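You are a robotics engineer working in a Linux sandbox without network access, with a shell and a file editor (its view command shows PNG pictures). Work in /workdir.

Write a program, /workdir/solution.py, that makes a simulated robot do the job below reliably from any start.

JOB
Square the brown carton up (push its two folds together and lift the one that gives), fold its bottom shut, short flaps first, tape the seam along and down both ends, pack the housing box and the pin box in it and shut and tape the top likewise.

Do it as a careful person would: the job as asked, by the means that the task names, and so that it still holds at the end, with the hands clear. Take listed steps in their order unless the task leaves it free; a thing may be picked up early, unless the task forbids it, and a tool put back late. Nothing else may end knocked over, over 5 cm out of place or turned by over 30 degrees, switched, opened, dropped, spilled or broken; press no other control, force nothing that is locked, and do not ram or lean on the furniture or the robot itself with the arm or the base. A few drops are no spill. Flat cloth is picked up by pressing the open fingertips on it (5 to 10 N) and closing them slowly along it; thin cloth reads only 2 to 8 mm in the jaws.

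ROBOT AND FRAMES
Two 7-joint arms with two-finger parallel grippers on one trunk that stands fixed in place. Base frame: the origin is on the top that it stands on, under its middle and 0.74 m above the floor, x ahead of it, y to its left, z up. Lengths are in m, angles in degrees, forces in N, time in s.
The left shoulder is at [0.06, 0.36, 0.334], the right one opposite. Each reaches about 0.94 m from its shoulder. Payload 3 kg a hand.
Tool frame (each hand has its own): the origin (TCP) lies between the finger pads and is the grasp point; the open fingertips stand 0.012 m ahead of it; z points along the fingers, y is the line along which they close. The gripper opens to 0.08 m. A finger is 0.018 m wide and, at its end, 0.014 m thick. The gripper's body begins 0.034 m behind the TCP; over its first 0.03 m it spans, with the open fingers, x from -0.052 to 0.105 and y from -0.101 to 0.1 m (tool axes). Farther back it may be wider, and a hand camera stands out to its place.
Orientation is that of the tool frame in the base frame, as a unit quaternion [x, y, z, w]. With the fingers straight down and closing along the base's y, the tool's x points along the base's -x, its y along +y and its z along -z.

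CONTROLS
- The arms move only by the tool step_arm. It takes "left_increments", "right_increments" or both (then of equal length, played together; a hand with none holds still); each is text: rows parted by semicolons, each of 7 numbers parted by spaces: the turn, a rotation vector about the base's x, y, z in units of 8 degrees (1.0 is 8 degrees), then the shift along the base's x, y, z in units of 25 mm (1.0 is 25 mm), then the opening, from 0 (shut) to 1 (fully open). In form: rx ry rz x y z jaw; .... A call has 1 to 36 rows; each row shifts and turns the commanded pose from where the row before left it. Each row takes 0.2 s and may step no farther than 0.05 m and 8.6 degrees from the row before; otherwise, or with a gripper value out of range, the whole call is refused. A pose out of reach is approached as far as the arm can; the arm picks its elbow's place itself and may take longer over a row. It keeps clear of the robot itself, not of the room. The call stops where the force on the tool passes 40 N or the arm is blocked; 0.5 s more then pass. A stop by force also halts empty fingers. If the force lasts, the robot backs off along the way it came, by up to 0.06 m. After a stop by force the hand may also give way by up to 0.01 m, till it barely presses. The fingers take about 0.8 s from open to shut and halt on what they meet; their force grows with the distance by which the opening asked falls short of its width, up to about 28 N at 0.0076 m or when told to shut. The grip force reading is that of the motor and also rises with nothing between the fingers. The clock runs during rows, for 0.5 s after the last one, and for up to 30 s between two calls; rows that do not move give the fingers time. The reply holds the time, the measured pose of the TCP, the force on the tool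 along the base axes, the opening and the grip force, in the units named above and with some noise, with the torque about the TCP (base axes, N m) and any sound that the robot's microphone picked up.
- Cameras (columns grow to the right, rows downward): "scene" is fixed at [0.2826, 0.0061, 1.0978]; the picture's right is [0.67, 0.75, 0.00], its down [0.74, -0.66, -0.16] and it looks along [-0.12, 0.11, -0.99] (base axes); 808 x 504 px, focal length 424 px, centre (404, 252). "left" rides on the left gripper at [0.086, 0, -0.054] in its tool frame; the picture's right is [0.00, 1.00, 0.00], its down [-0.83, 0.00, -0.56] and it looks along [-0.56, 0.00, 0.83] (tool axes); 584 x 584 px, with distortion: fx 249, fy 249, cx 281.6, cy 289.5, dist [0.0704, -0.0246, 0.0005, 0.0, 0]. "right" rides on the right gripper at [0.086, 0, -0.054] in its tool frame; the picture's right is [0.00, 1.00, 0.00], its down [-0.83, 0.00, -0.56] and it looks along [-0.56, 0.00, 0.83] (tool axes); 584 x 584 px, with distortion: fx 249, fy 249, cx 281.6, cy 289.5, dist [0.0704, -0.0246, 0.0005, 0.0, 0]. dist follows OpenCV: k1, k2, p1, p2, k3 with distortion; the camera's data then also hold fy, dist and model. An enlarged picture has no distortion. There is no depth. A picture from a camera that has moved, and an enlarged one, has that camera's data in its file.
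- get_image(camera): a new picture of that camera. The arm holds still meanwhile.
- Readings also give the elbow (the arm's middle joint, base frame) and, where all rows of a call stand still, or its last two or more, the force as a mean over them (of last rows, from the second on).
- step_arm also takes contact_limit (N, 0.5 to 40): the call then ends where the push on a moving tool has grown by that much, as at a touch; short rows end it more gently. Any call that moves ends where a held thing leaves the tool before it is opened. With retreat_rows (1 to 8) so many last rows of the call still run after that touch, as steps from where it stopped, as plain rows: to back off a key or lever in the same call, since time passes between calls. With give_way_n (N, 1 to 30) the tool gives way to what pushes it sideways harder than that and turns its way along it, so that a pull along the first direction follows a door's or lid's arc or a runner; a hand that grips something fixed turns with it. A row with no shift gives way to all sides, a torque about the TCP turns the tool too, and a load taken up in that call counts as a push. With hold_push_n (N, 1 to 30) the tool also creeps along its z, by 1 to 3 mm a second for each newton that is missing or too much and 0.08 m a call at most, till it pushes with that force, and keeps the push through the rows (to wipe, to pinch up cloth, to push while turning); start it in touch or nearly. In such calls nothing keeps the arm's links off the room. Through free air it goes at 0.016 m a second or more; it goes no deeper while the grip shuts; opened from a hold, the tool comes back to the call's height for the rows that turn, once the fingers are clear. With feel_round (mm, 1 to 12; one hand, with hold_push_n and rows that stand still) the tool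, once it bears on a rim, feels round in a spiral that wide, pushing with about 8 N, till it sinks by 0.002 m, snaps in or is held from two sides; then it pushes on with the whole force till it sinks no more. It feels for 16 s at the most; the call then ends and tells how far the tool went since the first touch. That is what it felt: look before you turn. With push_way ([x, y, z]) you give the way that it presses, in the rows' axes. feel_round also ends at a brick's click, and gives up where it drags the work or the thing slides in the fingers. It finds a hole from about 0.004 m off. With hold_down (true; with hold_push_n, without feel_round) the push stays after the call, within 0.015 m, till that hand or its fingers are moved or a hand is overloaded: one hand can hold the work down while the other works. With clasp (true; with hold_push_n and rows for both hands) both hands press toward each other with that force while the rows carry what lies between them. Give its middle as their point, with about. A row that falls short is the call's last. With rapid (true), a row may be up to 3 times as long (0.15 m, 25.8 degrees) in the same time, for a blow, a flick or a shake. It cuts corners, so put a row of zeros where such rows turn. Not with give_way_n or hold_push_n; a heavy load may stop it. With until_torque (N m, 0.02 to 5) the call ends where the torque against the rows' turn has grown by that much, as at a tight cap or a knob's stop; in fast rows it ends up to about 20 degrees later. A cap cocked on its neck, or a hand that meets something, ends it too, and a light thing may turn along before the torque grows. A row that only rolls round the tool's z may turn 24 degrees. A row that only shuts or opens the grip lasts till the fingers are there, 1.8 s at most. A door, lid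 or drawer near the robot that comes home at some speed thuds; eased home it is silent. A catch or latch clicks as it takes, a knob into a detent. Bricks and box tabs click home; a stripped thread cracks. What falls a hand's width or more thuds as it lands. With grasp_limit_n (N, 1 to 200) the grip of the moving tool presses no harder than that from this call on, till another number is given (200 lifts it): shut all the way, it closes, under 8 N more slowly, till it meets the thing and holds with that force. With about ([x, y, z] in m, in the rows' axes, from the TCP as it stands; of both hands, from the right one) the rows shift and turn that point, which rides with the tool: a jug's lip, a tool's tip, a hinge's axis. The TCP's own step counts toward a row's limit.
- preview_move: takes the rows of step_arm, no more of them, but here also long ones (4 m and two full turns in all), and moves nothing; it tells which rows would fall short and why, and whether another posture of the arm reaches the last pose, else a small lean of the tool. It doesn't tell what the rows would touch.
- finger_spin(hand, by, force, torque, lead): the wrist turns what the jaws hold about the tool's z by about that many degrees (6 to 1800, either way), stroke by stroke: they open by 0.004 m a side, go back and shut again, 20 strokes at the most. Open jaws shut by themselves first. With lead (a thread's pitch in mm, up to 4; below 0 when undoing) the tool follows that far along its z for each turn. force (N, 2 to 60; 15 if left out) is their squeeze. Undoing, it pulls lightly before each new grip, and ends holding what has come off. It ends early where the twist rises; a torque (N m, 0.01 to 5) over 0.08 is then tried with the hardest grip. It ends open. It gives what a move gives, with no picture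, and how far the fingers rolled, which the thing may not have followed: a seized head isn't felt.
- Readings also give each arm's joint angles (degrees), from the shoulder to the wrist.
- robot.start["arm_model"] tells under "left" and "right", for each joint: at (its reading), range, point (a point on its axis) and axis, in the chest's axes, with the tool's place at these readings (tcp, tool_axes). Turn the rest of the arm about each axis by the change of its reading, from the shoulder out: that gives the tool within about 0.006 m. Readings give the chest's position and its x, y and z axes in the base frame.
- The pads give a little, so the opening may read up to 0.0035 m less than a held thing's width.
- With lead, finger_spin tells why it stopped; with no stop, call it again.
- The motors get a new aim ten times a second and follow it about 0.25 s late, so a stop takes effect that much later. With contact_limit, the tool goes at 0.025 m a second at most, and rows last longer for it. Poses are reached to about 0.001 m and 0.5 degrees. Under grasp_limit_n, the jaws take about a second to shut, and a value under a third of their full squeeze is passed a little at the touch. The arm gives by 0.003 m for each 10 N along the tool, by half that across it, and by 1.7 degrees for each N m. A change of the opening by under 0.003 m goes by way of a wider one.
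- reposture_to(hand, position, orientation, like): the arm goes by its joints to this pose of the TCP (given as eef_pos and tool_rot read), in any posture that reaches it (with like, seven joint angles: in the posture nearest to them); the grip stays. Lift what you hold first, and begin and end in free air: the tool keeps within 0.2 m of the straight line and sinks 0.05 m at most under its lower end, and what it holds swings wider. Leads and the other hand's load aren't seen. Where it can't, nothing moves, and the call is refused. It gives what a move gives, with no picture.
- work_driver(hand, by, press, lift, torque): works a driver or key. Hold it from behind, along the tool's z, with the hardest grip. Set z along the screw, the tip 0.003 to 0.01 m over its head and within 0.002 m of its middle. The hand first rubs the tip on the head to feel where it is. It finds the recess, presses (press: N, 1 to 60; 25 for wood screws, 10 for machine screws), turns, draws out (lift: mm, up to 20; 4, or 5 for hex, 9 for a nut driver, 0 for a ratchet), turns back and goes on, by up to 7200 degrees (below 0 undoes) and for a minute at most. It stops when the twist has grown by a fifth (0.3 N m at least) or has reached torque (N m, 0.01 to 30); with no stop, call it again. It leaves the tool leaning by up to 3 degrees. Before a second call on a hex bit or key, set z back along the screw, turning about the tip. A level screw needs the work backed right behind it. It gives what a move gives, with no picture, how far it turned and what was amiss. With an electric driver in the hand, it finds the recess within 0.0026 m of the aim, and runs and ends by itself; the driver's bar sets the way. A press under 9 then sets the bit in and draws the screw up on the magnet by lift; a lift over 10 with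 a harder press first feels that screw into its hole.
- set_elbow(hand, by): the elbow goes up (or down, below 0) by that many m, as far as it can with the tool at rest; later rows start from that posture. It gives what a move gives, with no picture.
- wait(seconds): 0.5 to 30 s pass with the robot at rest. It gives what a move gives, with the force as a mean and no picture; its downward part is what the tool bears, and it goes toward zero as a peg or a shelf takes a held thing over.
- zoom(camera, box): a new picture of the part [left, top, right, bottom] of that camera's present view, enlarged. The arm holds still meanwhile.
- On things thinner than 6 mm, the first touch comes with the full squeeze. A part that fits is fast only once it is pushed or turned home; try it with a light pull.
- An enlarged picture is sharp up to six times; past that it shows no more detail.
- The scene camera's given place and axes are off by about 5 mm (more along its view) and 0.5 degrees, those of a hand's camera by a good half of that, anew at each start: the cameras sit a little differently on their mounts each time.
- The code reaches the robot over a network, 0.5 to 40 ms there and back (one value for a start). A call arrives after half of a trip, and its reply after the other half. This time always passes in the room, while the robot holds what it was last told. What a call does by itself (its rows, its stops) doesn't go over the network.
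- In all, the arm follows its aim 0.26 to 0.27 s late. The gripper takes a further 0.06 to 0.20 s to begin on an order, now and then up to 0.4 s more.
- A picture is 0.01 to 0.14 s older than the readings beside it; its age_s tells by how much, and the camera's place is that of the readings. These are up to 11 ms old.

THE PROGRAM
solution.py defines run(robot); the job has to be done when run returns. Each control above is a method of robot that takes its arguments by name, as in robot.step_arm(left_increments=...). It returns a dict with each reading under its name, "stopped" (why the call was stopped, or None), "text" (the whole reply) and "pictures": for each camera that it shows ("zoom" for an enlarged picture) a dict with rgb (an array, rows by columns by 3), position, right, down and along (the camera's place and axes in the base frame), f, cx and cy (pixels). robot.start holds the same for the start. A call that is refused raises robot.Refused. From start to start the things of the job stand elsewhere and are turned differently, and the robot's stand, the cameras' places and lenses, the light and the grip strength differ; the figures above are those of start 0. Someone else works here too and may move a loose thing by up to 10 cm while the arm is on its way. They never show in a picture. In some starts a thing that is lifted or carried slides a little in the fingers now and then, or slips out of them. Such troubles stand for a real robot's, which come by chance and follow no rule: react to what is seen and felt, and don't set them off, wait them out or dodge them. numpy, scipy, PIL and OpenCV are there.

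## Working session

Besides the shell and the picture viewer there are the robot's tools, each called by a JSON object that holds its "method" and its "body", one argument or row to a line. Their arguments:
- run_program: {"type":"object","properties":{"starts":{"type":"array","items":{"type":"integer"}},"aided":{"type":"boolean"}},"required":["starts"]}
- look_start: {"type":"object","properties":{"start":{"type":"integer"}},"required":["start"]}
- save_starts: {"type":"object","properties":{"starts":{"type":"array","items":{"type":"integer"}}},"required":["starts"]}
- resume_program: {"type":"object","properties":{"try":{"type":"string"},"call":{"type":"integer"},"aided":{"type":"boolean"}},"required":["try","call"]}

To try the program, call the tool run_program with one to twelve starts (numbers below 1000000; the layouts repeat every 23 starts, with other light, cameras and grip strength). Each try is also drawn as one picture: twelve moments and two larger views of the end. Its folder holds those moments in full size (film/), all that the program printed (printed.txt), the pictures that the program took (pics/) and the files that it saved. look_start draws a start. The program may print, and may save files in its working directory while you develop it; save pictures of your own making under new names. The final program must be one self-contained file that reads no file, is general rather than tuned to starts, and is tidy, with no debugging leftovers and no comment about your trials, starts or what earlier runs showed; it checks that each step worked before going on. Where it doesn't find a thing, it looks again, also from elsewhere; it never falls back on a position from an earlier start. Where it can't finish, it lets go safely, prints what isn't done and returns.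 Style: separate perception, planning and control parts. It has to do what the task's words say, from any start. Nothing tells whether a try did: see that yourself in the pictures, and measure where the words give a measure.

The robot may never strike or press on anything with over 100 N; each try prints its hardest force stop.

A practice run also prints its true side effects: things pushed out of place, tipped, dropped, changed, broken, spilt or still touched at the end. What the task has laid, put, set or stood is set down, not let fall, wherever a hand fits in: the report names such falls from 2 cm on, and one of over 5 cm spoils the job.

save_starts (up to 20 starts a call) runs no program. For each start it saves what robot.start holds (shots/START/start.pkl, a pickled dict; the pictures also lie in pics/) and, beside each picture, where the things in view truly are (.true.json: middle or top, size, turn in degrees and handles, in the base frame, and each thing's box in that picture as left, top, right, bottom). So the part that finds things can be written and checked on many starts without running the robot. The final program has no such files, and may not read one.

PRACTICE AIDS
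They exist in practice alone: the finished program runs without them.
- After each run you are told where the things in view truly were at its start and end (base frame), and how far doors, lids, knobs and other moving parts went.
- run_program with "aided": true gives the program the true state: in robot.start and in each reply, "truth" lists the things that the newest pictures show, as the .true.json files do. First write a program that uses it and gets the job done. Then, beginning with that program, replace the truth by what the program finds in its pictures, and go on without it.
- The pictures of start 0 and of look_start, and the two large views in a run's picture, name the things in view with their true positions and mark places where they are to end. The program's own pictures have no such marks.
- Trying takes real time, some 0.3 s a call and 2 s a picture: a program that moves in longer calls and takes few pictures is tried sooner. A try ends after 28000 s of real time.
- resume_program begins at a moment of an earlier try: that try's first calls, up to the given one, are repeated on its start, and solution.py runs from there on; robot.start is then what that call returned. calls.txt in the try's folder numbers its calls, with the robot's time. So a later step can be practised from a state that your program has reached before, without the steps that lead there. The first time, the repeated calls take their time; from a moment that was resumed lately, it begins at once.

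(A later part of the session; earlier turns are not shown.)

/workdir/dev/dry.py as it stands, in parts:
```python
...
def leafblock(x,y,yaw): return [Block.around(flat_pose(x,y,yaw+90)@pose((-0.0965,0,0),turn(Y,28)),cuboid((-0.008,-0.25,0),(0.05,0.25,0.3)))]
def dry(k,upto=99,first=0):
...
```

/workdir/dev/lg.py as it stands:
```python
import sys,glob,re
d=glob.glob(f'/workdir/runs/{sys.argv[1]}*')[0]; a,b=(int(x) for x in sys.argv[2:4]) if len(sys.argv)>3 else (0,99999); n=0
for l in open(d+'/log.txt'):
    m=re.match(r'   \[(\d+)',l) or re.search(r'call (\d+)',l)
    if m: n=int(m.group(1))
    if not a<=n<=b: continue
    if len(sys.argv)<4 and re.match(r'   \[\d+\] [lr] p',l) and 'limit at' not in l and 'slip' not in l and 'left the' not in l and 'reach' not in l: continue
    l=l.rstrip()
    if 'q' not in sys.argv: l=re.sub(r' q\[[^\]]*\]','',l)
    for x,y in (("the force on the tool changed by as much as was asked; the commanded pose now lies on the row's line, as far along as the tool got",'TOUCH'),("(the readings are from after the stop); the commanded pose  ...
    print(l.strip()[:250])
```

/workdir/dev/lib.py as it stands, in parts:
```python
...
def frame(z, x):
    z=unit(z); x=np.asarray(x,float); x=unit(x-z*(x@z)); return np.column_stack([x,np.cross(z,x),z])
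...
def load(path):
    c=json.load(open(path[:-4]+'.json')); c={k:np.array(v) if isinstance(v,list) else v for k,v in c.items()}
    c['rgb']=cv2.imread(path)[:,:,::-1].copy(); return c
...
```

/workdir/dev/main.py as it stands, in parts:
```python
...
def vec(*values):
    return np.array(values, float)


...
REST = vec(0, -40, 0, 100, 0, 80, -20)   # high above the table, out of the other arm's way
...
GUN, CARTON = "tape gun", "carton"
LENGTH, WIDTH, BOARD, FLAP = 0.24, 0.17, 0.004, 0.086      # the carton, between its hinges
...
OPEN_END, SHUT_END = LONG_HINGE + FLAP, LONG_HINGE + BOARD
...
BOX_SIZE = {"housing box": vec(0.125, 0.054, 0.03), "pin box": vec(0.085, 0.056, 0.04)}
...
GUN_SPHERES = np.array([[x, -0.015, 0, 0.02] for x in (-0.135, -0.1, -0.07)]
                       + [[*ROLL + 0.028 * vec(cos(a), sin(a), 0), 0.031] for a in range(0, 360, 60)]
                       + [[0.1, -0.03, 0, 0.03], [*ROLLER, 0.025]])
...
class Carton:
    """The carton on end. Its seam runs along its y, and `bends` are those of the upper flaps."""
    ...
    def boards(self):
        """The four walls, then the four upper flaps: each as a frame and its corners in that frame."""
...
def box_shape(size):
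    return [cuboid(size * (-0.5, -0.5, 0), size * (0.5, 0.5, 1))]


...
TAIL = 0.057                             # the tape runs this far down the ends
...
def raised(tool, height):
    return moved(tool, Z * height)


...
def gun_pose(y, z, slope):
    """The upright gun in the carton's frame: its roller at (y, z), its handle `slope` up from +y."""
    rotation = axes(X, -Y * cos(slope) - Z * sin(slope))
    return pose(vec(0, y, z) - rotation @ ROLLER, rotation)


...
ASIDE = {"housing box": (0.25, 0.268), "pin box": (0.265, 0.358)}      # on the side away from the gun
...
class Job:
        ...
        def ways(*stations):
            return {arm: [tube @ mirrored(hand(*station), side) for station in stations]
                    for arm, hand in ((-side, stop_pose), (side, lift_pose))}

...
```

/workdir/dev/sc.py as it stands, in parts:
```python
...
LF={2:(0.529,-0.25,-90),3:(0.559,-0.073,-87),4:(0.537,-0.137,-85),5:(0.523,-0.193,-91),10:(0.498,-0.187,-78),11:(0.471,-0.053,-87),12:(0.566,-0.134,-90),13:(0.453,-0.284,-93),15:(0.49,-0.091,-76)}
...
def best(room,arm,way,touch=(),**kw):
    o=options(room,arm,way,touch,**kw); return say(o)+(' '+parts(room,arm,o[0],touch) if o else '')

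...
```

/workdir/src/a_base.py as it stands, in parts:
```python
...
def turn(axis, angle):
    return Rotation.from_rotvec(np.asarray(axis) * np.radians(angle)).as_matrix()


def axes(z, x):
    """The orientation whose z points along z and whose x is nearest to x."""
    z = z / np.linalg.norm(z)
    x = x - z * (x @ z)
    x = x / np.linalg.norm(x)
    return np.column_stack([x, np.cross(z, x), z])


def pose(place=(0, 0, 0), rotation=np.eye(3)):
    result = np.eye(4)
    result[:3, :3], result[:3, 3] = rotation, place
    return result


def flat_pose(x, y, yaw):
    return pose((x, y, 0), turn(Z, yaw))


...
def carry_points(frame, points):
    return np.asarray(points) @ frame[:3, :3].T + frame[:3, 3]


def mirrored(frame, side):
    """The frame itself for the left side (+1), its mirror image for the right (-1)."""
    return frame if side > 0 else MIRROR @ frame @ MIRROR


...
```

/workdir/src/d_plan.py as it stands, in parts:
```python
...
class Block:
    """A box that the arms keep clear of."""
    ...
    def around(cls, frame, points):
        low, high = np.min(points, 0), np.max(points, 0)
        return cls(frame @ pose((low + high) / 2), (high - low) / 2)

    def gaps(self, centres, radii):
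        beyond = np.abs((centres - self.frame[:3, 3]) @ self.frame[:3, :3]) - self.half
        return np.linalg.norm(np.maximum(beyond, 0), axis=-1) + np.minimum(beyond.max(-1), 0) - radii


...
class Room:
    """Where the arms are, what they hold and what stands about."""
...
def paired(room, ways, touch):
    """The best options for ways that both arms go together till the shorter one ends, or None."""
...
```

```bash
cd /workdir; python3 dev/lg.py 076_start15 205 228; cut -c1-200 runs/067_start0/printed.txt | grep -n "p\[" | sed -n 1,40p | sed 's/ q\[[^]]*\]//g' | tail -22
```

```text
[205] l p[.2158,.1836,.0131] F[-2.1,19.1,-.2] o.0601 r p[.2509,-.2438,.0399] F[1.9,-18.8,2.5] o.0
[206] l p[.216,.1832,.0129] F[-3.3,14.6,2.3] o.0603 r p[.2532,-.2374,.0684] F[3.7,-14.8,2.8] o.0
[207] l p[.2168,.183,.0131] F[-1.6,8.1,-1.3] o.0602 r p[.2563,-.2268,.0957] F[1.3,-8.2,4.4] o.0
[208] l p[.2175,.1714,.0125] F[-1.2,5.9,.9] o.0602 r p[.2609,-.2229,.1198] F[.5,-4.7,1.9] o.0
[209] l p[.2182,.1708,.0127] F[-1.3,2.2,.2] o.0602 r p[.2645,-.2135,.1414] F[.1,-2.8,.6] o.0
[210] l p[.2185,.1659,.0187] F[.7,1.5,.2] o.0601 r p[.2679,-.2012,.1578] F[.3,-2.3,.8] o.0
[211] l p[.2192,.1599,.0317] F[.5,7.1,2.6] o.0601 r p[.2706,-.1852,.1703] F[.5,-5.8,.6] o.0
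[212] l p[.2188,.1567,.0404] F[-.3,3.4,2.4] o.0601 r p[.2727,-.1665,.1773] F[1.0,-5.2,.6] o.0
[213] l p[.2177,.1747,.044] F[-1.9,8.4,-1.6] o.0601 r p[.2719,-.1291,.1822] F[.0,-6.4,9.3] o.0
[214] r p[.2716,-.1292,.182] F[.9,-5.9,12.5] o.0 {push: 12,'hold_down': True}
[215] l p[.2176,.2096,.0634] F[.3,.3,.4] o.0601
[221] r p[.2666,-.0146,.123] F[.8,-3.2,1.6] o.0 {push: 12}
[222] r p[.2667,-.0147,.1228] F[-1.6,-1.6,11.6] o.0 {push: 12}
[223] r p[.2667,-.0148,.1228] F[-.4,-1.7,11.5] o.0 {push: 12}
[224] r p[.2715,-.1208,.1779] F[.2,-.1,.6] o.0
[225] r p[.2713,-.1272,.2202] F[-.6,.2,.4] o.0
1:   [118] l p[0.2625, 0.0316, 0.1171] F[0.0, 3.1, 11.4] o0.0001 {'hold_push_n': 12}
3:   [120] l p[0.2622, 0.0328, 0.1218] F[0.1, 0.7, 0.8] o0.0001 
4:   [121] l p[0.2622, 0.0475, 0.1368] F[0.2, 0.1, 0.9] o0.0001 
6:   [123] l p[0.2646, 0.0661, 0.1482] F[0.0, 0.2, 1.2] o0.0001 
8:   [125] l p[0.2647, 0.0837, 0.1592] F[0.6, -0.2, -0.5] o0.0001 
10:   [127] l p[0.266, 0.1034, 0.1663] F[-1.0, -0.1, 0.6] o0.0001 
12:   [129] l p[0.2672, 0.1236, 0.1722] F[0.1, 0.8, 0.4] o0.0001 
14:   [131] l p[0.2691, 0.1446, 0.1739] F[-0.5, 0.4, -0.3] o0.0001 
16:   [133] l p[0.2683, 0.1451, 0.1852] F[-0.1, 1.3, -0.4] o0.0001 
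18:   [135] l p[0.2688, 0.1451, 0.2157] F[-0.3, 0.2, 0.3] o0.0001 
```

```bash
cd /workdir; sed -i "s/,('0.','.')//" dev/lg.py; sed -i "s/^    print(l.strip()\[:250\])/    print(re.sub(r'(?<![0-9])0[.]','.',l.strip())[:250])/" dev/lg.py; python3 dev/lg.py 076_start1 209 221; echo; python3 dev/lg.py 076_start15 | sed -n 8,200p | cut -c1-210 | sed 's/inside:\[[^]]*\],[-0-9.]*//'
```

```text
[210] l p[.2533,.2542,.0648] F[-.6,.6,.4] o.0001 r p[.2193,-.2037,.0636] F[.1,.2,-.1] o.06
[211] l p[.253,.2543,.0151] F[.5,.7,-.5] o.0001 r p[.2195,-.2032,.0141] F[.5,.8,.3] o.06 {lim: 8}
[212] l p[.2529,.24,.0153] F[.9,6.4,-.1] o.0001 r p[.2188,-.1902,.0139] F[-.8,-6.1,-.5] o.0602
[213] l p[.2536,.2395,.0152] F[1.2,14.0,.6] o.0001 r p[.2183,-.1893,.0135] F[-1.0,-15.4,2.1] o.0601
[214] l p[.2535,.2394,.0153] F[2.3,20.2,1.0] o.0001 r p[.2178,-.189,.0135] F[-1.3,-21.3,5.2] o.0601
[215] l p[.2536,.2392,.0154] F[2.8,23.4,.3] o.0001 r p[.2178,-.189,.0135] F[-2.4,-22.4,5.6] o.0601
[216] l p[.2541,.2386,.0236] F[4.1,22.9,1.0] o.0001 r p[.2178,-.1891,.0135] F[-3.3,-23.1,4.6] o.0601
[217] l p[.2542,.2367,.0395] F[3.0,20.5,3.0] o.0001 r p[.2178,-.189,.0136] F[-3.6,-23.1,5.0] o.0602
[218] l p[.2564,.2299,.0687] F[2.3,16.8,4.7] o.0001 r p[.2174,-.1883,.0137] F[-4.0,-18.8,2.8] o.0602
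[219] l p[.2598,.2197,.0954] F[1.4,10.8,6.4] o.0001 r p[.2189,-.1879,.0136] F[-3.1,-11.7,2.1] o.0602
[220] l p[.2626,.2148,.1208] F[1.4,6.9,4.9] o.0001 r p[.2199,-.1763,.0135] F[-1.3,-8.6,.2] o.0601
[221] l p[.2667,.2065,.1395] F[.0,.6,.1] o.0001 r p[.2203,-.1738,.0138] F[-.3,-.2,-.8] o.0601

== 2 square the carton up call 54 t 105
[62|pic8] find_flat_carton [.183,-.188,10.715] a.80 v.61 | :[.168,-.104,.002],-80.0 fB:0 fT:0  kB:0 kT:0 kW:178 lB:0 lT:0 lW:2
[73|pic9] find_flat_carton [.21,-.041,13.465] a.97 v.99 | :[.186,.044,.002],-77.0 fB:0 fT:0  kB:0 kT:0 kW:178 lB:0 lT:0 lW:2
[82|pic10] find_flat_carton [.208,-.041,12.477] a.96 v.99 | :[.185,.044,.002],-78.0 fB:0 fT:0  kB:0 kT:0 kW:178 lB:0 lT:0 lW:2
[91|pic11] find_flat_carton [.208,-.04,11.812] a.98 v.99 | :[.186,.045,.002],-79.0 fB:0 fT:0  kB:0 kT:0 kW:178 lB:0 lT:0 lW:2
[100|pic12] find_flat_carton [.208,-.04,10.988] a.95 v1.00 | :[.188,.045,.002],-79.0 fB:0 fT:0  kB:0 kT:0 kW:178 lB:0 lT:0 lW:2
While trying to square the carton up: the flat carton does not come to the middle.
[112|pic13] find_flat_carton [.204,-.039,11.423] a.82 v.80 | :[.188,.045,.002],-79.0 fB:0 fT:0  kB:0 kT:0 kW:178 lB:0 lT:0 lW:2
[121|pic14] find_flat_carton [.209,-.034,8.372] a.77 v.86 | :[.199,.05,.002],-83.0 fB:0 fT:0  kB:0 kT:0 kW:178 lB:0 lT:0 lW:2
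[130|pic15] find_flat_carton [.21,-.031,8.039] a.77 v.85 | :[.201,.053,.002],-83.0 fB:0 fT:0  kB:0 kT:0 kW:178 lB:0 lT:0 lW:2
[139|pic16] find_flat_carton [.212,-.032,7.493] a.78 v.85 | :[.202,.052,.002],-83.0 fB:0 fT:0  kB:0 kT:0 kW:178 lB:0 lT:0 lW:2
[148|pic17] find_flat_carton [.209,-.035,6.304] a.75 v.90 | :[.202,.049,.002],-85.0 fB:0 fT:0  kB:0 kT:0 kW:178 lB:0 lT:0 lW:2
While trying to square the carton up: the flat carton does not come to the middle.
[156|pic18] find_flat_carton [.21,-.036,6.27] a.78 v.85 | :[.202,.049,.002],-85.0 fB:0 fT:0  kB:0 kT:0 kW:178 lB:0 lT:0 lW:2
[165|pic19] find_flat_carton [.21,-.033,5.749] a.77 v.87 | :[.203,.051,.002],-85.0 fB:0 fT:0  kB:0 kT:0 kW:178 lB:0 lT:0 lW:2
[174|pic20] find_flat_carton [.209,-.034,4.54] a.75 v.90 | :[.205,.051,.002],-86.0 fB:0 fT:0  kB:0 kT:0 kW:178 lB:0 lT:0 lW:2
[183|pic21] find_flat_carton [.207,-.033,3.198] a.78 v.85 | :[.204,.052,.002],-88.0 fB:0 fT:0  kB:0 kT:0 kW:178 lB:0 lT:0 lW:2
[192|pic22] find_flat_carton [.207,-.032,2.66] a.79 v.84 | :[.205,.053,.002],-88.0 fB:0 fT:0  kB:0 kT:0 kW:178 lB:0 lT:0 lW:2
[231|pic23] fit_tube [.214,.007,4.895,93.326] a.91 v.88 | :[.211,.006,.002],-85.0 fT:0  kB:0 kT:0 kW:86 lB:0 lT:0 lW:94 rB:-0 rT:0 rW:94
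== 3 stand it bottom up call 231 t 441
[232] plan left .38 [41,28,-32,164,79,99,-9]
[232] plan right .35 [0,24,7,157,66,83,1]
[234] REFUSED left [30,0,-8,132,-23,124,-88] [53,4,-54,145,-55,147,-66] jm:28.510 dex:.122 base:.197@7/10 s25-8 self:.114@9/10 s25-1 other:.432@0/10 s12-0
[258|pic24] fit_carton [.203,-.0,.506,-.049,.806,.627,.632,.372] a.87 v1.00 | :[.116,-.001,.137],-90.0 fB:0 fT:1  kB:0 kT:0 kW:90 lB:0 lT:0 lW:90 rB:-0 rT:0 rW:90
== 4 fold the bottom's short flaps call 258 t 491
[261|pic25] fit_carton [.203,-.001,.471,-.026,1.122,.671,.692,.427] a.87 v1.00 | :[.116,-.001,.137],-90.0 fB:0 fT:1  kB:0 kT:0 kW:90 lB:0 lT:0 lW:90 rB:-0 rT:0 rW:90
[271|pic26] fit_carton [.201,-.0,-.105,-.972,1.271,45.481,.668,1.002] a.94 v1.00 | :[.115,.0,.137],-90.0 fB:0 fT:1  kB:0 kT:0 kW:91 lB:0 lT:0 lW:89 rB:47
[271] plan left .38 [45,-2,26,128,1,54,70]
[278] l p[.2272,-.1203,.1628] F[.2,.7,1.9] o.0117  stopped in row 2 (left hand): the held thing left the tool; the commanded pose is now the measured one
While trying to fold the bottom's short flaps: a thing slipped out of the fingers.
[287|pic27] fit_carton [.202,-.017,-1.722,-1.463,2.027,46.21,.852,.707] a.97 v1.00 | :[.115,-.015,.137],-92.0 fB:0 fT:1  kB:0 kT:0 kW:92 lB:-0 lT:0 lW:88 rB:90 rT:0 rW:88
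[287] plan left .38 [81,-2,-4,128,0,54,-106]
[295] l p[.1722,-.1333,.1625] F[-.3,-.4,1.8] o.0154  stopped in row 4 (left hand): the held thing left the tool; the commanded pose is now the measured one
While trying to fold the bottom's short flaps: a thing slipped out of the fingers.
[304|pic28] fit_carton [.198,-.029,.73,-2.377,1.464,47.01,.908,.374] a.88 v1.00 | :[.111,-.029,.137],-90.0 fB:0 fT:1  kB:-0 kT:0 kW:92 lB:-0 lT:0 lW:88 rB:110 rW:88
[304] plan left .40 [84,0,-7,125,0,54,-104]
[321|pic29] fit_carton [.194,-.036,1.819,-2.173,2.093,95.0,1.164,.716] a.98 v1.00 | :[.109,-.041,.137],-88.0 fB:0 fT:1  kB:-0 kT:1 kW:92 lB:-0 lT:0 lW:88 rB:108 rW:88
[331|pic30] fit_carton [.2,-.033,2.163,-2.315,45.781,94.806,1.223,-1.587] a.94 v1.00 | :[.109,-.034,.137],-88.0 fB:-1 fT:1  kB:-0 kT:1 kW:92 lB:46 lT:0 lW:88 rB:96 rW:88
[331] plan right .49 [69,-10,8,137,2,53,-104]
== 5 fold the bottom's long flaps call 345 t 673
[350|pic31] fit_carton [.193,-.019,-1.43,-.923,95.0,94.914,.182,-1.941] a.97 v1.00 | :[.105,-.016,.137],-92.0 fB:-1 fT:0  kB:-1 kT:1 kW:91 lB:94 lT:0 lW:89 rB:96 rW:89
[361|pic32] fit_carton [.2,-.017,-.087,-2.152,94.891,94.785,48.099,-1.362] a1.00 v1.00 | :[.111,-.015,.137],-90.0 fB:-1 fT:0  kB:46 kT:2 kW:92 lB:94 lT:0 lW:88 rB:96 rW:88
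[374|pic33] fit_carton [.195,-.018,-.835,-1.475,94.809,94.717,46.825,45.386] a.81 v1.00 | :[.109,-.017,.137],-91.0 fB:19 fT:1  kB:46 kT:-0 kW:91 lB:94 lT:0 lW:89 rB:96 rW:89
== 6 tape the bottom call 374 t 736
[377|pic34] fit_carton [.195,-.019,-.738,-1.176,94.73,94.642,46.636,46.233] a.82 v1.00 | :[.109,-.017,.137],-91.0 fB:19 fT:1  kB:46 kT:-0 kW:91 lB:94 lT:0 lW:89 rB:96 rW:89
[388|pic35] fit_carton [.189,-.017,.453,-.799,94.73,94.691,46.521,47.711] a.93 v1.00 | :[.102,-.018,.137],-90.0 fB:20 fT:1  kB:46 kT:0 kW:91 lB:94 lT:0 lW:89 rB:96 rW:89
[398|pic36] fit_carton [.184,-.018,.699,-.828,94.73,94.737,46.463,48.829] a.93 v1.00 | :[.097,-.019,.137],-90.0 fB:20 fT:1  kB:46 kT:1 kW:91 lB:94 lT:0 lW:89 rB:96 rW:89
[408|pic37] fit_carton [.178,-.019,.701,-.709,94.73,94.785,45.148,46.755] a.93 v1.00 | :[.092,-.02,.137],-90.0 fB:20 fT:1  kB:46 kT:1 kW:91 lB:94 lT:0 lW:89 rB:96 rW:89
[418|pic38] fit_carton [.171,-.02,.699,-.614,94.73,94.809,40.175,41.552] a.82 v1.00 | :[.088,-.02,.137],-90.0 fB:18 fT:2  kB:46 kT:1 kW:91 lB:94 lT:0 lW:89 rB:96 rW:89
[428|pic39] fit_carton [.166,-.019,1.756,-.509,94.73,94.849,40.8,38.467] a.85 v1.00 | :[.082,-.021,.137],-88.0 fB:20 fT:1  kB:46 kT:1 kW:91 lB:94 lT:0 lW:89 rB:96 rW:89
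[438|pic40] fit_carton [.152,-.019,1.976,-1.062,94.73,94.87,46.631,41.678] a.93 v1.00 | :[.065,-.022,.137],-89.0 fB:27 fT:1  kB:46 kT:1 kW:91 lB:94 lT:0 lW:89 rB:96 rW:89
While trying to tape the bottom: the carton does not come to its place.
[446|pic41] fit_carton [.151,-.019,1.783,-1.033,94.73,94.917,46.139,28.232] a.98 v1.00 | :[.065,-.022,.137],-89.0 fB:27 fT:1  kB:46 kT:1 kW:91 lB:94 lT:0 lW:89 rB:96 rW:89
[456|pic42] fit_carton [.177,-.023,-.483,-2.101,94.73,94.961,45.92,32.49] a.92 v1.00 | :[.089,-.02,.137],-91.0 fB:41 fT:1  kB:46 kT:2 kW:92 lB:93 lT:0 lW:88 rB:96 rW:88
[466|pic43] fit_carton [.206,-.023,-2.368,-2.28,94.73,95.007,45.883,40.907] a.98 v1.00 | :[.119,-.018,.137],-93.0 fB:41 fT:0  kB:46 kT:2 kW:92 lB:93 lT:0 lW:88 rB:96 rW:88
[474|pic44] find_gun [.247,-.489,3.798] a.95 v1.00 |
[474] plan right .43 [69,-6,-140,167,-144,-8,69]
[475] reposture_to stopped (left hand): FORCE 44 N
While trying to tape the bottom: stopped (left hand): FORCE 44 N .
[486|pic45] fit_carton [.205,-.025,-1.225,-2.499,94.73,95.032,51.748,50.894] a.97 v1.00 | :[.118,-.022,.137],-92.0 fB:52 fT:1  kB:53 kT:1 kW:92 lB:93 lT:0 lW:88 rB:96 rT:0 rW:88
[495|pic46] fit_carton [.205,-.025,-1.428,-2.446,94.73,95.055,52.193,52.078] a.98 v1.00 | :[.118,-.021,.137],-92.0 fB:52 fT:1  kB:53 kT:1 kW:92 lB:93 lT:0 lW:88 rB:96 rT:0 rW:88
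[503|pic47] find_gun [.247,-.49,3.727] a.96 v1.00 |
[503] plan right .44 [70,-6,-141,166,-143,-8,69]
[508] r p[.2034,-.5072,.075] F[.0,.5,-.4] o.06  stopped in row 4 (left hand): FORCE 45 N
While trying to tape the bottom: stopped in row 4 (left hand): FORCE 45 N .
[512] r p[.2028,-.5065,.1387] F[-.6,.0,.2] o.072  right hand out of reach,approached as far as the arm can: row 7 (row 7: the arm would meet the robot's body; short by .007 m and .0 degrees)
[521|pic48] fit_carton [.207,-.028,-.693,-2.386,94.73,95.076,53.083,54.125] a.99 v1.00 | :[.12,-.025,.137],-91.0 fB:53 fT:0  kB:54 kT:2 kW:92 lB:93 lT:0 lW:88 rB:95 rT:0 rW:88
[531|pic49] fit_carton [.206,-.025,-1.242,-2.462,94.73,95.101,53.184,54.038] a.99 v1.00 | :[.119,-.022,.137],-92.0 fB:53 fT:1  kB:54 kT:1 kW:92 lB:93 lT:0 lW:88 rB:95 rT:0 rW:88
[541|pic50] fit_carton [.205,-.024,-1.341,-2.442,94.73,95.124,53.343,54.16] a.98 v1.00 | :[.118,-.021,.137],-92.0 fB:53 fT:1  kB:54 kT:1 kW:92 lB:93 lT:0 lW:88 rB:95 rT:0 rW:88
[549|pic51] find_gun [.247,-.489,3.775] a.96 v1.00 |
[549] plan right .44 [70,-6,-140,166,-143,-8,69]
[556] r p[.2035,-.5069,.0301] F[-.1,.1,-.7] o.0218  stopped in row 1 (left hand): FORCE 41 N
While trying to tape the bottom: stopped in row 1 (left hand): FORCE 41 N .
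[560] r p[.2045,-.5065,.1698] F[-.5,.9,-.8] o.06  right hand out of reach,approached as far as the arm can: row 15 (row 15: the arm would meet the robot's body; short by .009 m and .0 degrees)
[569|pic52] fit_carton [.205,-.027,-.782,-2.437,94.73,95.151,52.872,53.913] a.98 v1.00 | :[.118,-.025,.137],-91.0 fB:54 fT:1  kB:54 kT:1 kW:92 lB:93 lT:0 lW:88 rB:95 rT:0 rW:88
[579|pic53] fit_carton [.204,-.025,-1.286,-2.411,94.73,95.17,53.205,54.305] a.99 v1.00 | :[.117,-.021,.137],-92.0 fB:54 fT:1  kB:54 kT:1 kW:92 lB:93 lT:0 lW:88 rB:95 rT:0 rW:88
[589|pic54] fit_carton [.204,-.024,-1.433,-2.462,94.73,95.195,53.207,54.805] a.99 v1.00 | :[.117,-.021,.137],-92.0 fB:54 fT:1  kB:54 kT:1 kW:92 lB:93 lT:0 lW:88 rB:95 rT:0 rW:88
[597|pic55] find_gun [.246,-.484,4.166] a.95 v1.00 |
[597] plan right .24 [67,-7,-132,165,-155,-8,86]
[614] r p[.2133,.2386,.3235] F[.4,.8,-4.6] o.0221 {push: 7} heard: rip,rip stopped in row 23 (left hand): FORCE 42 N
[616] r p[.2954,.2573,.4506] F[-.3,-.8,-4.8] o.0217  right hand out of reach,approached as far as the arm can: row 29 (row 29: the arm would meet the other arm; short by .004 m and .0 degrees) heard: snap
[617] l p[.2018,-.1089,.208] F[.4,1.0,6.4] o.0801  left hand out of reach,approached as far as the arm can: row 2 (row 2: the arm would meet the other arm; short by .006 m and .0 degrees)
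[617] plan right .24 [67,-7,-132,165,-155,-8,86]
[621] REFUSED right [38,3,-70,91,-69,19,89] [42,-8,-105,104,-113,-5,79] jm:27.840 dex:.022 base:.281@9/10 s6-3 self:.248@9/10 s10-4 other:.120@0/10 s0-18
While trying to tape the bottom: the right arm found no way.
[634] r p[.2029,-.5016,.075] F[-.8,.2,.6] o.0601  right hand out of reach,approached as far as the arm can: row 1 (row 1: the arm would meet the robot's body; short by .01 m and .0 degrees)
GAVE UP
```

```bash
cd /workdir; python3 dev/lg.py 076_start15 272 279 | cut -c1-130; python3 dev/lg.py 076_start15 362 371| cut -c1-130;  python3 dev/lg.py 076_start15 467 476 q | cut -c1-170; python3 dev/lg.py 076_start15 590 593 q | cut -c1-170;  python3 dev/lg.py 076_start15 609 640 q | cut -c1-200; python3 -c "
import json
L=json.load(open('dev/layouts.json')); print({k:[round(x,2) for x in v['flat']] for k,v in L.items()})"
```

```text
[273] l p[.2267,-.1325,.2856] F[-.7,-.4,.1] o.0697
[274] l p[.2276,-.1204,.1632] F[-.5,1.3,2.9] o.0698 {lim: 20}
[275] l p[.2276,-.1204,.1632] F[.2,1.4,3.8] o.0698 {lim: 20}
[276] l p[.2275,-.1207,.1631] F[.1,1.1,3.7] o.05
[277] l p[.2276,-.1208,.1632] F[.9,1.7,2.7] o.0311
[278] l p[.2272,-.1203,.1628] F[.2,.7,1.9] o.0117  stopped in row 2 (left hand): the held thing left the tool; the commanded pose 
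While trying to fold the bottom's short flaps: a thing slipped out of the fingers.
[279] l p[.2272,-.1202,.1633] F[-.5,.1,2.2] o.0598
[366] l p[.1096,-.0546,.315] F[.0,-.2,-.5] o.0
[367] l p[.1089,-.0544,.2914] F[.0,.1,-.2] o.0
[368] l p[.1095,-.0537,.2851] F[.4,.6,1.0] o.0 {lim: 2} stopped in row 8 (left hand): TOUCH
[369] l p[.1996,-.0544,.2028] F[.0,-.2,-1.1] o.0 {lim: 25}
[370] l p[.1996,-.0543,.2026] F[.3,.4,-.3] o.0 {lim: 25}
[371] l p[.1661,-.0536,.316] F[.4,-.3,.2] o.0
[469] l p[.2002,-.1024,.281] F[.0,.5,-.3] o.0796 q[18,-28,62,151,56,20,-34]
[470] l p[.2003,-.1034,.2149] F[.9,.6,8.8] o.0792 q[6,-10,78,153,52,0,-33] {lim: 30}
[471] l p[.2021,-.1041,.2034] F[.9,4.4,22.3] o.0789 q[-4,-6,87,154,45,-4,-28] {push: 25,'hold_down': True}
[474|pic44] find_gun [.247,-.489,3.798] a.95 v1.00 |
[474] plan right .43 [69,-6,-140,167,-144,-8,69]
[475] reposture_to stopped (left hand): FORCE 44 N
While trying to tape the bottom: stopped (left hand): FORCE 44 N .
[476] l p[.2034,-.1075,.2052] F[.2,2.1,9.4] o.0794 q[-6,-6,89,154,44,-4,-26]
[592] l p[.2002,-.1035,.2814] F[.8,-.1,.2] o.0798 q[24,-24,57,152,46,16,-25]
[593] l p[.2005,-.1044,.2137] F[-.2,.2,6.5] o.0793 q[11,-8,71,155,37,-2,-20] {lim: 30}
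[611] r p[.2145,.2711,.2482] F[-.4,-.4,-4.5] o.0219 q[39,60,33,66,42,106,102]
[612] r p[.2138,.2572,.2491] F[.8,3.2,-3.5] o.0219 q[37,57,33,71,42,105,100] {lim: 3} stopped in row 10 (right hand): TOUCH
[613] r p[.214,.2552,.2493] F[.5,6.4,-3.5] o.0219 q[37,56,33,72,42,105,98] {push: 7}
[614] r p[.2133,.2386,.3235] F[.4,.8,-4.6] o.0221 q[33,47,36,79,45,106,96] {push: 7} heard: rip,rip stopped in row 23 (left hand): FORCE 42 N
[615] r p[.2133,.2575,.3436] F[-.3,-.6,-3.3] o.022 q[35,49,36,73,46,107,100]
[616] r p[.2954,.2573,.4506] F[-.3,-.8,-4.8] o.0217 q[46,62,17,30,65,129,119]  right hand out of reach,approached as far as the arm can: row 29 (row 29: the arm would meet the other arm; short by .004
[617] l p[.2018,-.1089,.208] F[.4,1.0,6.4] o.0801 q[2,-6,79,155,30,-4,-14]  left hand out of reach,approached as far as the arm can: row 2 (row 2: the arm would meet the other arm; short by .006 m and
[617] plan right .24 [67,-7,-132,165,-155,-8,86]
[621] REFUSED right [38,3,-70,91,-69,19,89] [42,-8,-105,104,-113,-5,79] jm:27.840 dex:.022 base:.281@9/10 s6-3 self:.248@9/10 s10-4 other:.120@0/10 s0-18
[622] r p[.5808,-.8136,.6731] F[-.4,-.2,-4.1] o.0217 q[30,-1,-76,96,-84,8,84]
While trying to tape the bottom: the right arm found no way.
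[631] l p[.2019,-.109,.2085] F[.2,1.7,6.9] o.0801 q[2,-7,79,155,30,-4,-14]
[632] l p[.202,-.1089,.3188] F[.1,.3,-.1] o.0797 q[26,-28,52,150,41,22,-21]
[633] r p[.2028,-.5015,.075] F[.5,.2,.7] o.0601 q[66,-6,-135,167,-146,-7,72]
[634] r p[.2029,-.5016,.075] F[-.8,.2,.6] o.0601 q[66,-6,-136,167,-146,-7,72]  right hand out of reach,approached as far as the arm can: row 1 (row 1: the arm would meet the robot's body; short by .01
GAVE UP
{'0': [0.12, 0.25, 0.0], '1': [0.12, 0.2, 0.0], '2': [0.14, -0.25, 0.0], '3': [0.13, -0.15, -10.0], '4': [0.21, -0.17, 18.0], '5': [0.15, -0.26, 1.0], '6': [0.12, 0.2, 0.0], '7': [0.12, 0.2, 0.0], '8': [0.12, 0.2, 0.0], '9': [0.14, -0.25, 0.0], '10': [0.16, -0.21, 14.0], '11': [0.22, -0.18, 13.0], '12': [0.19, -0.22, 9.0], '13': [0.14, -0.17, 4.0], '14': [0.14, -0.25, 0.0], '15': [0.18, -0.19, 10.0], '16': [0.12, 0.25, 0.0], '17': [0.12, 0.2, 0.0], '18': [0.12, 0.2, 0.0], '19': [0.12, 0.25, 0.0], '20': [0.12, 0.2, 0.0], '21': [0.14, -0.25, 0.0], '22': [0.12, 0.2, 0.0]}
```

```bash
cd /workdir; cat > /tmp/t.py <<'E'
import sys; sys.path.insert(0,'/workdir/dev')
from sc import *
import dry
side=-1
room=Room({1:REST,-1:REST}); room.blocks['leaflet']=dry.leafblock(*LF[15])+dry.leafblock(*LF[13])+dry.leafblock(*LF[11])
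for n in BOX_SIZE: room.blocks[n]=[Block.around(mirrored(flat_pose(*ASIDE[n],0),-side),box_shape(BOX_SIZE[n])[0])]
goal=flat_pose(0.205,side*0.03,0); to=pose(-Y*side*WIDTH/2); tube=goal@to
for yaw in (0,-12,12,20):
    t0=goal@flat_pose(0,0,yaw)@to
    W=lambda t,*st:{arm:[t@mirrored(h(*s),side) for s in st] for arm,h in((-side,stop_pose),(side,lift_pose))}
    a=W(t0,(2,-0.015),(2,0)); b=W(tube,*((o,0) for o in(2,10,20,30,40,50,60,70,80,93))); b[side]+=W(tube,(110,0),(136,0))[side]
    for arm in(-side,side): print(yaw,arm,best(room,arm,[raised(a[arm][0],0.05),*a[arm],*b[arm]],(CARTON,'table')))
E
python3 /tmp/t.py
```

```text
0 1 0.73 n5 [22, 13, 31, 156, 151, -14, -189]->[35, 18, 23, 153, 146, -12, -180] jm:12.934 dex:0.034 housing box:0.022
0 -1 0.54 n1 [-64, -30, 99, 165, 53, 61, -20]->[-46, -39, 109, 133, 26, 70, -40] jm:8.701 dex:0.065 htab:0.027
-12 1 0.32 n0 [-3, 22, 54, 153, 126, -22, -181]->[25, 18, 38, 158, 124, -13, -153] jm:11.079 dex:0.017 leaflet:0.005 housing box:0.022
-12 -1 none
12 1 -0.01 n0 [39, 10, 22, 161, 161, -11, -178]->[35, 18, 23, 153, 146, -12, -179] jm:3.162 dex:0.031 base:-0.002 housing box:0.020
12 -1 -0.00 n0 [97, 19, -66, 158, 32, 53, -14]->[113, 20, -49, 134, 5, 65, -23] jm:7.845 dex:0.015 htab:0.027 leaflet:0.002
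20 1 none
20 -1 -0.67 n0 [-5, 11, 28, 154, -4, 50, 8]->[11, 21, 52, 133, -26, 70, 2] jm:6.951 dex:0.086 htab:0.027 leaflet:-0.020
```

```bash
cd /workdir; cat > /tmp/t.py <<'E'
import sys; sys.path.insert(0,'/workdir/dev')
from sc import *
import dry
side=-1
room=Room({1:REST,-1:REST}); room.blocks['leaflet']=dry.leafblock(*LF[15])+dry.leafblock(*LF[13])+dry.leafblock(*LF[11])
for n in BOX_SIZE: room.blocks[n]=[Block.around(mirrored(flat_pose(*ASIDE[n],0),-side),box_shape(BOX_SIZE[n])[0])]
goal=flat_pose(0.205,side*0.03,0)
for d,cam in ((0.1,0),(0.1,180),(0.085,0),(0.085,180),(0.12,-90),(0.12,90)):
  out=[]
  for yaw in (-12,0,22):
    f=goal@flat_pose(0.01,0,yaw); ways={}
    for arm in(1,-1):
        p=vec(0,arm*d-side*0.03,0.012); R=mirrored(pose(rotation=turn(Z,cam)@axes(-Z,Y)),arm)[:3,:3]
        a,b=(pose(carry_points(g,p)+Z*0.012,R) for g in(f,goal)); ways[arm]=[raised(a,0.07),a,b,raised(b,0.07)]
    pr=paired(room,ways,(CARTON,'table')); out.append(pr and [round(o.score,2) for o in pr.values()])
  print(d,cam,out)
for mid in (OPEN_END,0.056):
    c=Carton(0.2,0,0,mid,0,{'+y':95,'-y':95,'+x':46,'-x':46}); B=[Block.around(*b) for b in c.boards()]
    for off in (0.02,0.035):
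        g=c.frame@gun_pose(0.136+off,c.top-TAIL,47); print(mid,off,min(b.gaps(carry_points(g,GUN_SPHERES[:,:3]),GUN_SPHERES[:,3]).min() for b in B[4:]))
E
python3 /tmp/t.py
```

```text
0.1 0 [[np.float64(0.39), np.float64(0.34)], [np.float64(0.36), np.float64(0.34)], [np.float64(0.3), np.float64(0.3)]]
0.1 180 [None, None, None]
0.085 0 [[np.float64(0.3), np.float64(0.32)], [np.float64(0.17), np.float64(0.17)], [np.float64(0.42), np.float64(0.15)]]
0.085 180 [None, None, None]
0.12 -90 [[np.float64(0.47), np.float64(0.55)], [np.float64(0.54), np.float64(0.54)], [np.float64(0.45), np.float64(0.43)]]
0.12 90 [[np.float64(0.47), np.float64(0.53)], [np.float64(0.54), np.float64(0.54)], [np.float64(0.45), np.float64(0.43)]]
0.1365 0.02 0.036206617289309496
0.1365 0.035 0.04607214644289282
0.056 0.02 0.036206617289309496
0.056 0.035 0.04607214644289282
```

```bash
cd /workdir; ls; wc -l src/*.py dev/*.py; nproc; free -g
```

```text
dev
pics
runs
shots
solution.py
src
src_ctx8
start0
view
   246 src/a_base.py
    93 src/b_shapes.py
   294 src/c_see.py
   168 src/d_plan.py
   209 src/e_ways.py
   138 src/f_control.py
   154 src/g_bench.py
   482 src/h_job.py
     5 dev/build.py
    19 dev/cal.py
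   127 dev/cl.py
    15 dev/col.py
    87 dev/drive.py
    77 dev/dry.py
     6 dev/ed.py
    18 dev/ends.py
    10 dev/film.py
   186 dev/kin.py
    11 dev/lg.py
   241 dev/lib.py
  1798 dev/main.py
    21 dev/ov.py
    14 dev/p1.py
    12 dev/p2.py
     7 dev/p3.py
     9 dev/p4.py
    15 dev/p5.py
    14 dev/reach.py
     8 dev/s1.py
    12 dev/s10.py
    12 dev/s11.py
     9 dev/s12.py
    11 dev/s2.py
     5 dev/s3.py
    15 dev/s4.py
    17 dev/s5.py
    14 dev/s6.py
    12 dev/s7.py
    15 dev/s8.py
     8 dev/s9.py
    37 dev/sc.py
    21 dev/sheet.py
    45 dev/sq.py
    22 dev/t.py
    21 dev/t2.py
    13 dev/t3.py
    25 dev/t4.py
    34 dev/t5.py
     3 dev/t6.py
    25 dev/t7.py
  4860 total
2
               total        used        free      shared  buff/cache   available
Mem:               3           0           3           0           0           3
Swap:              0           0           0
```

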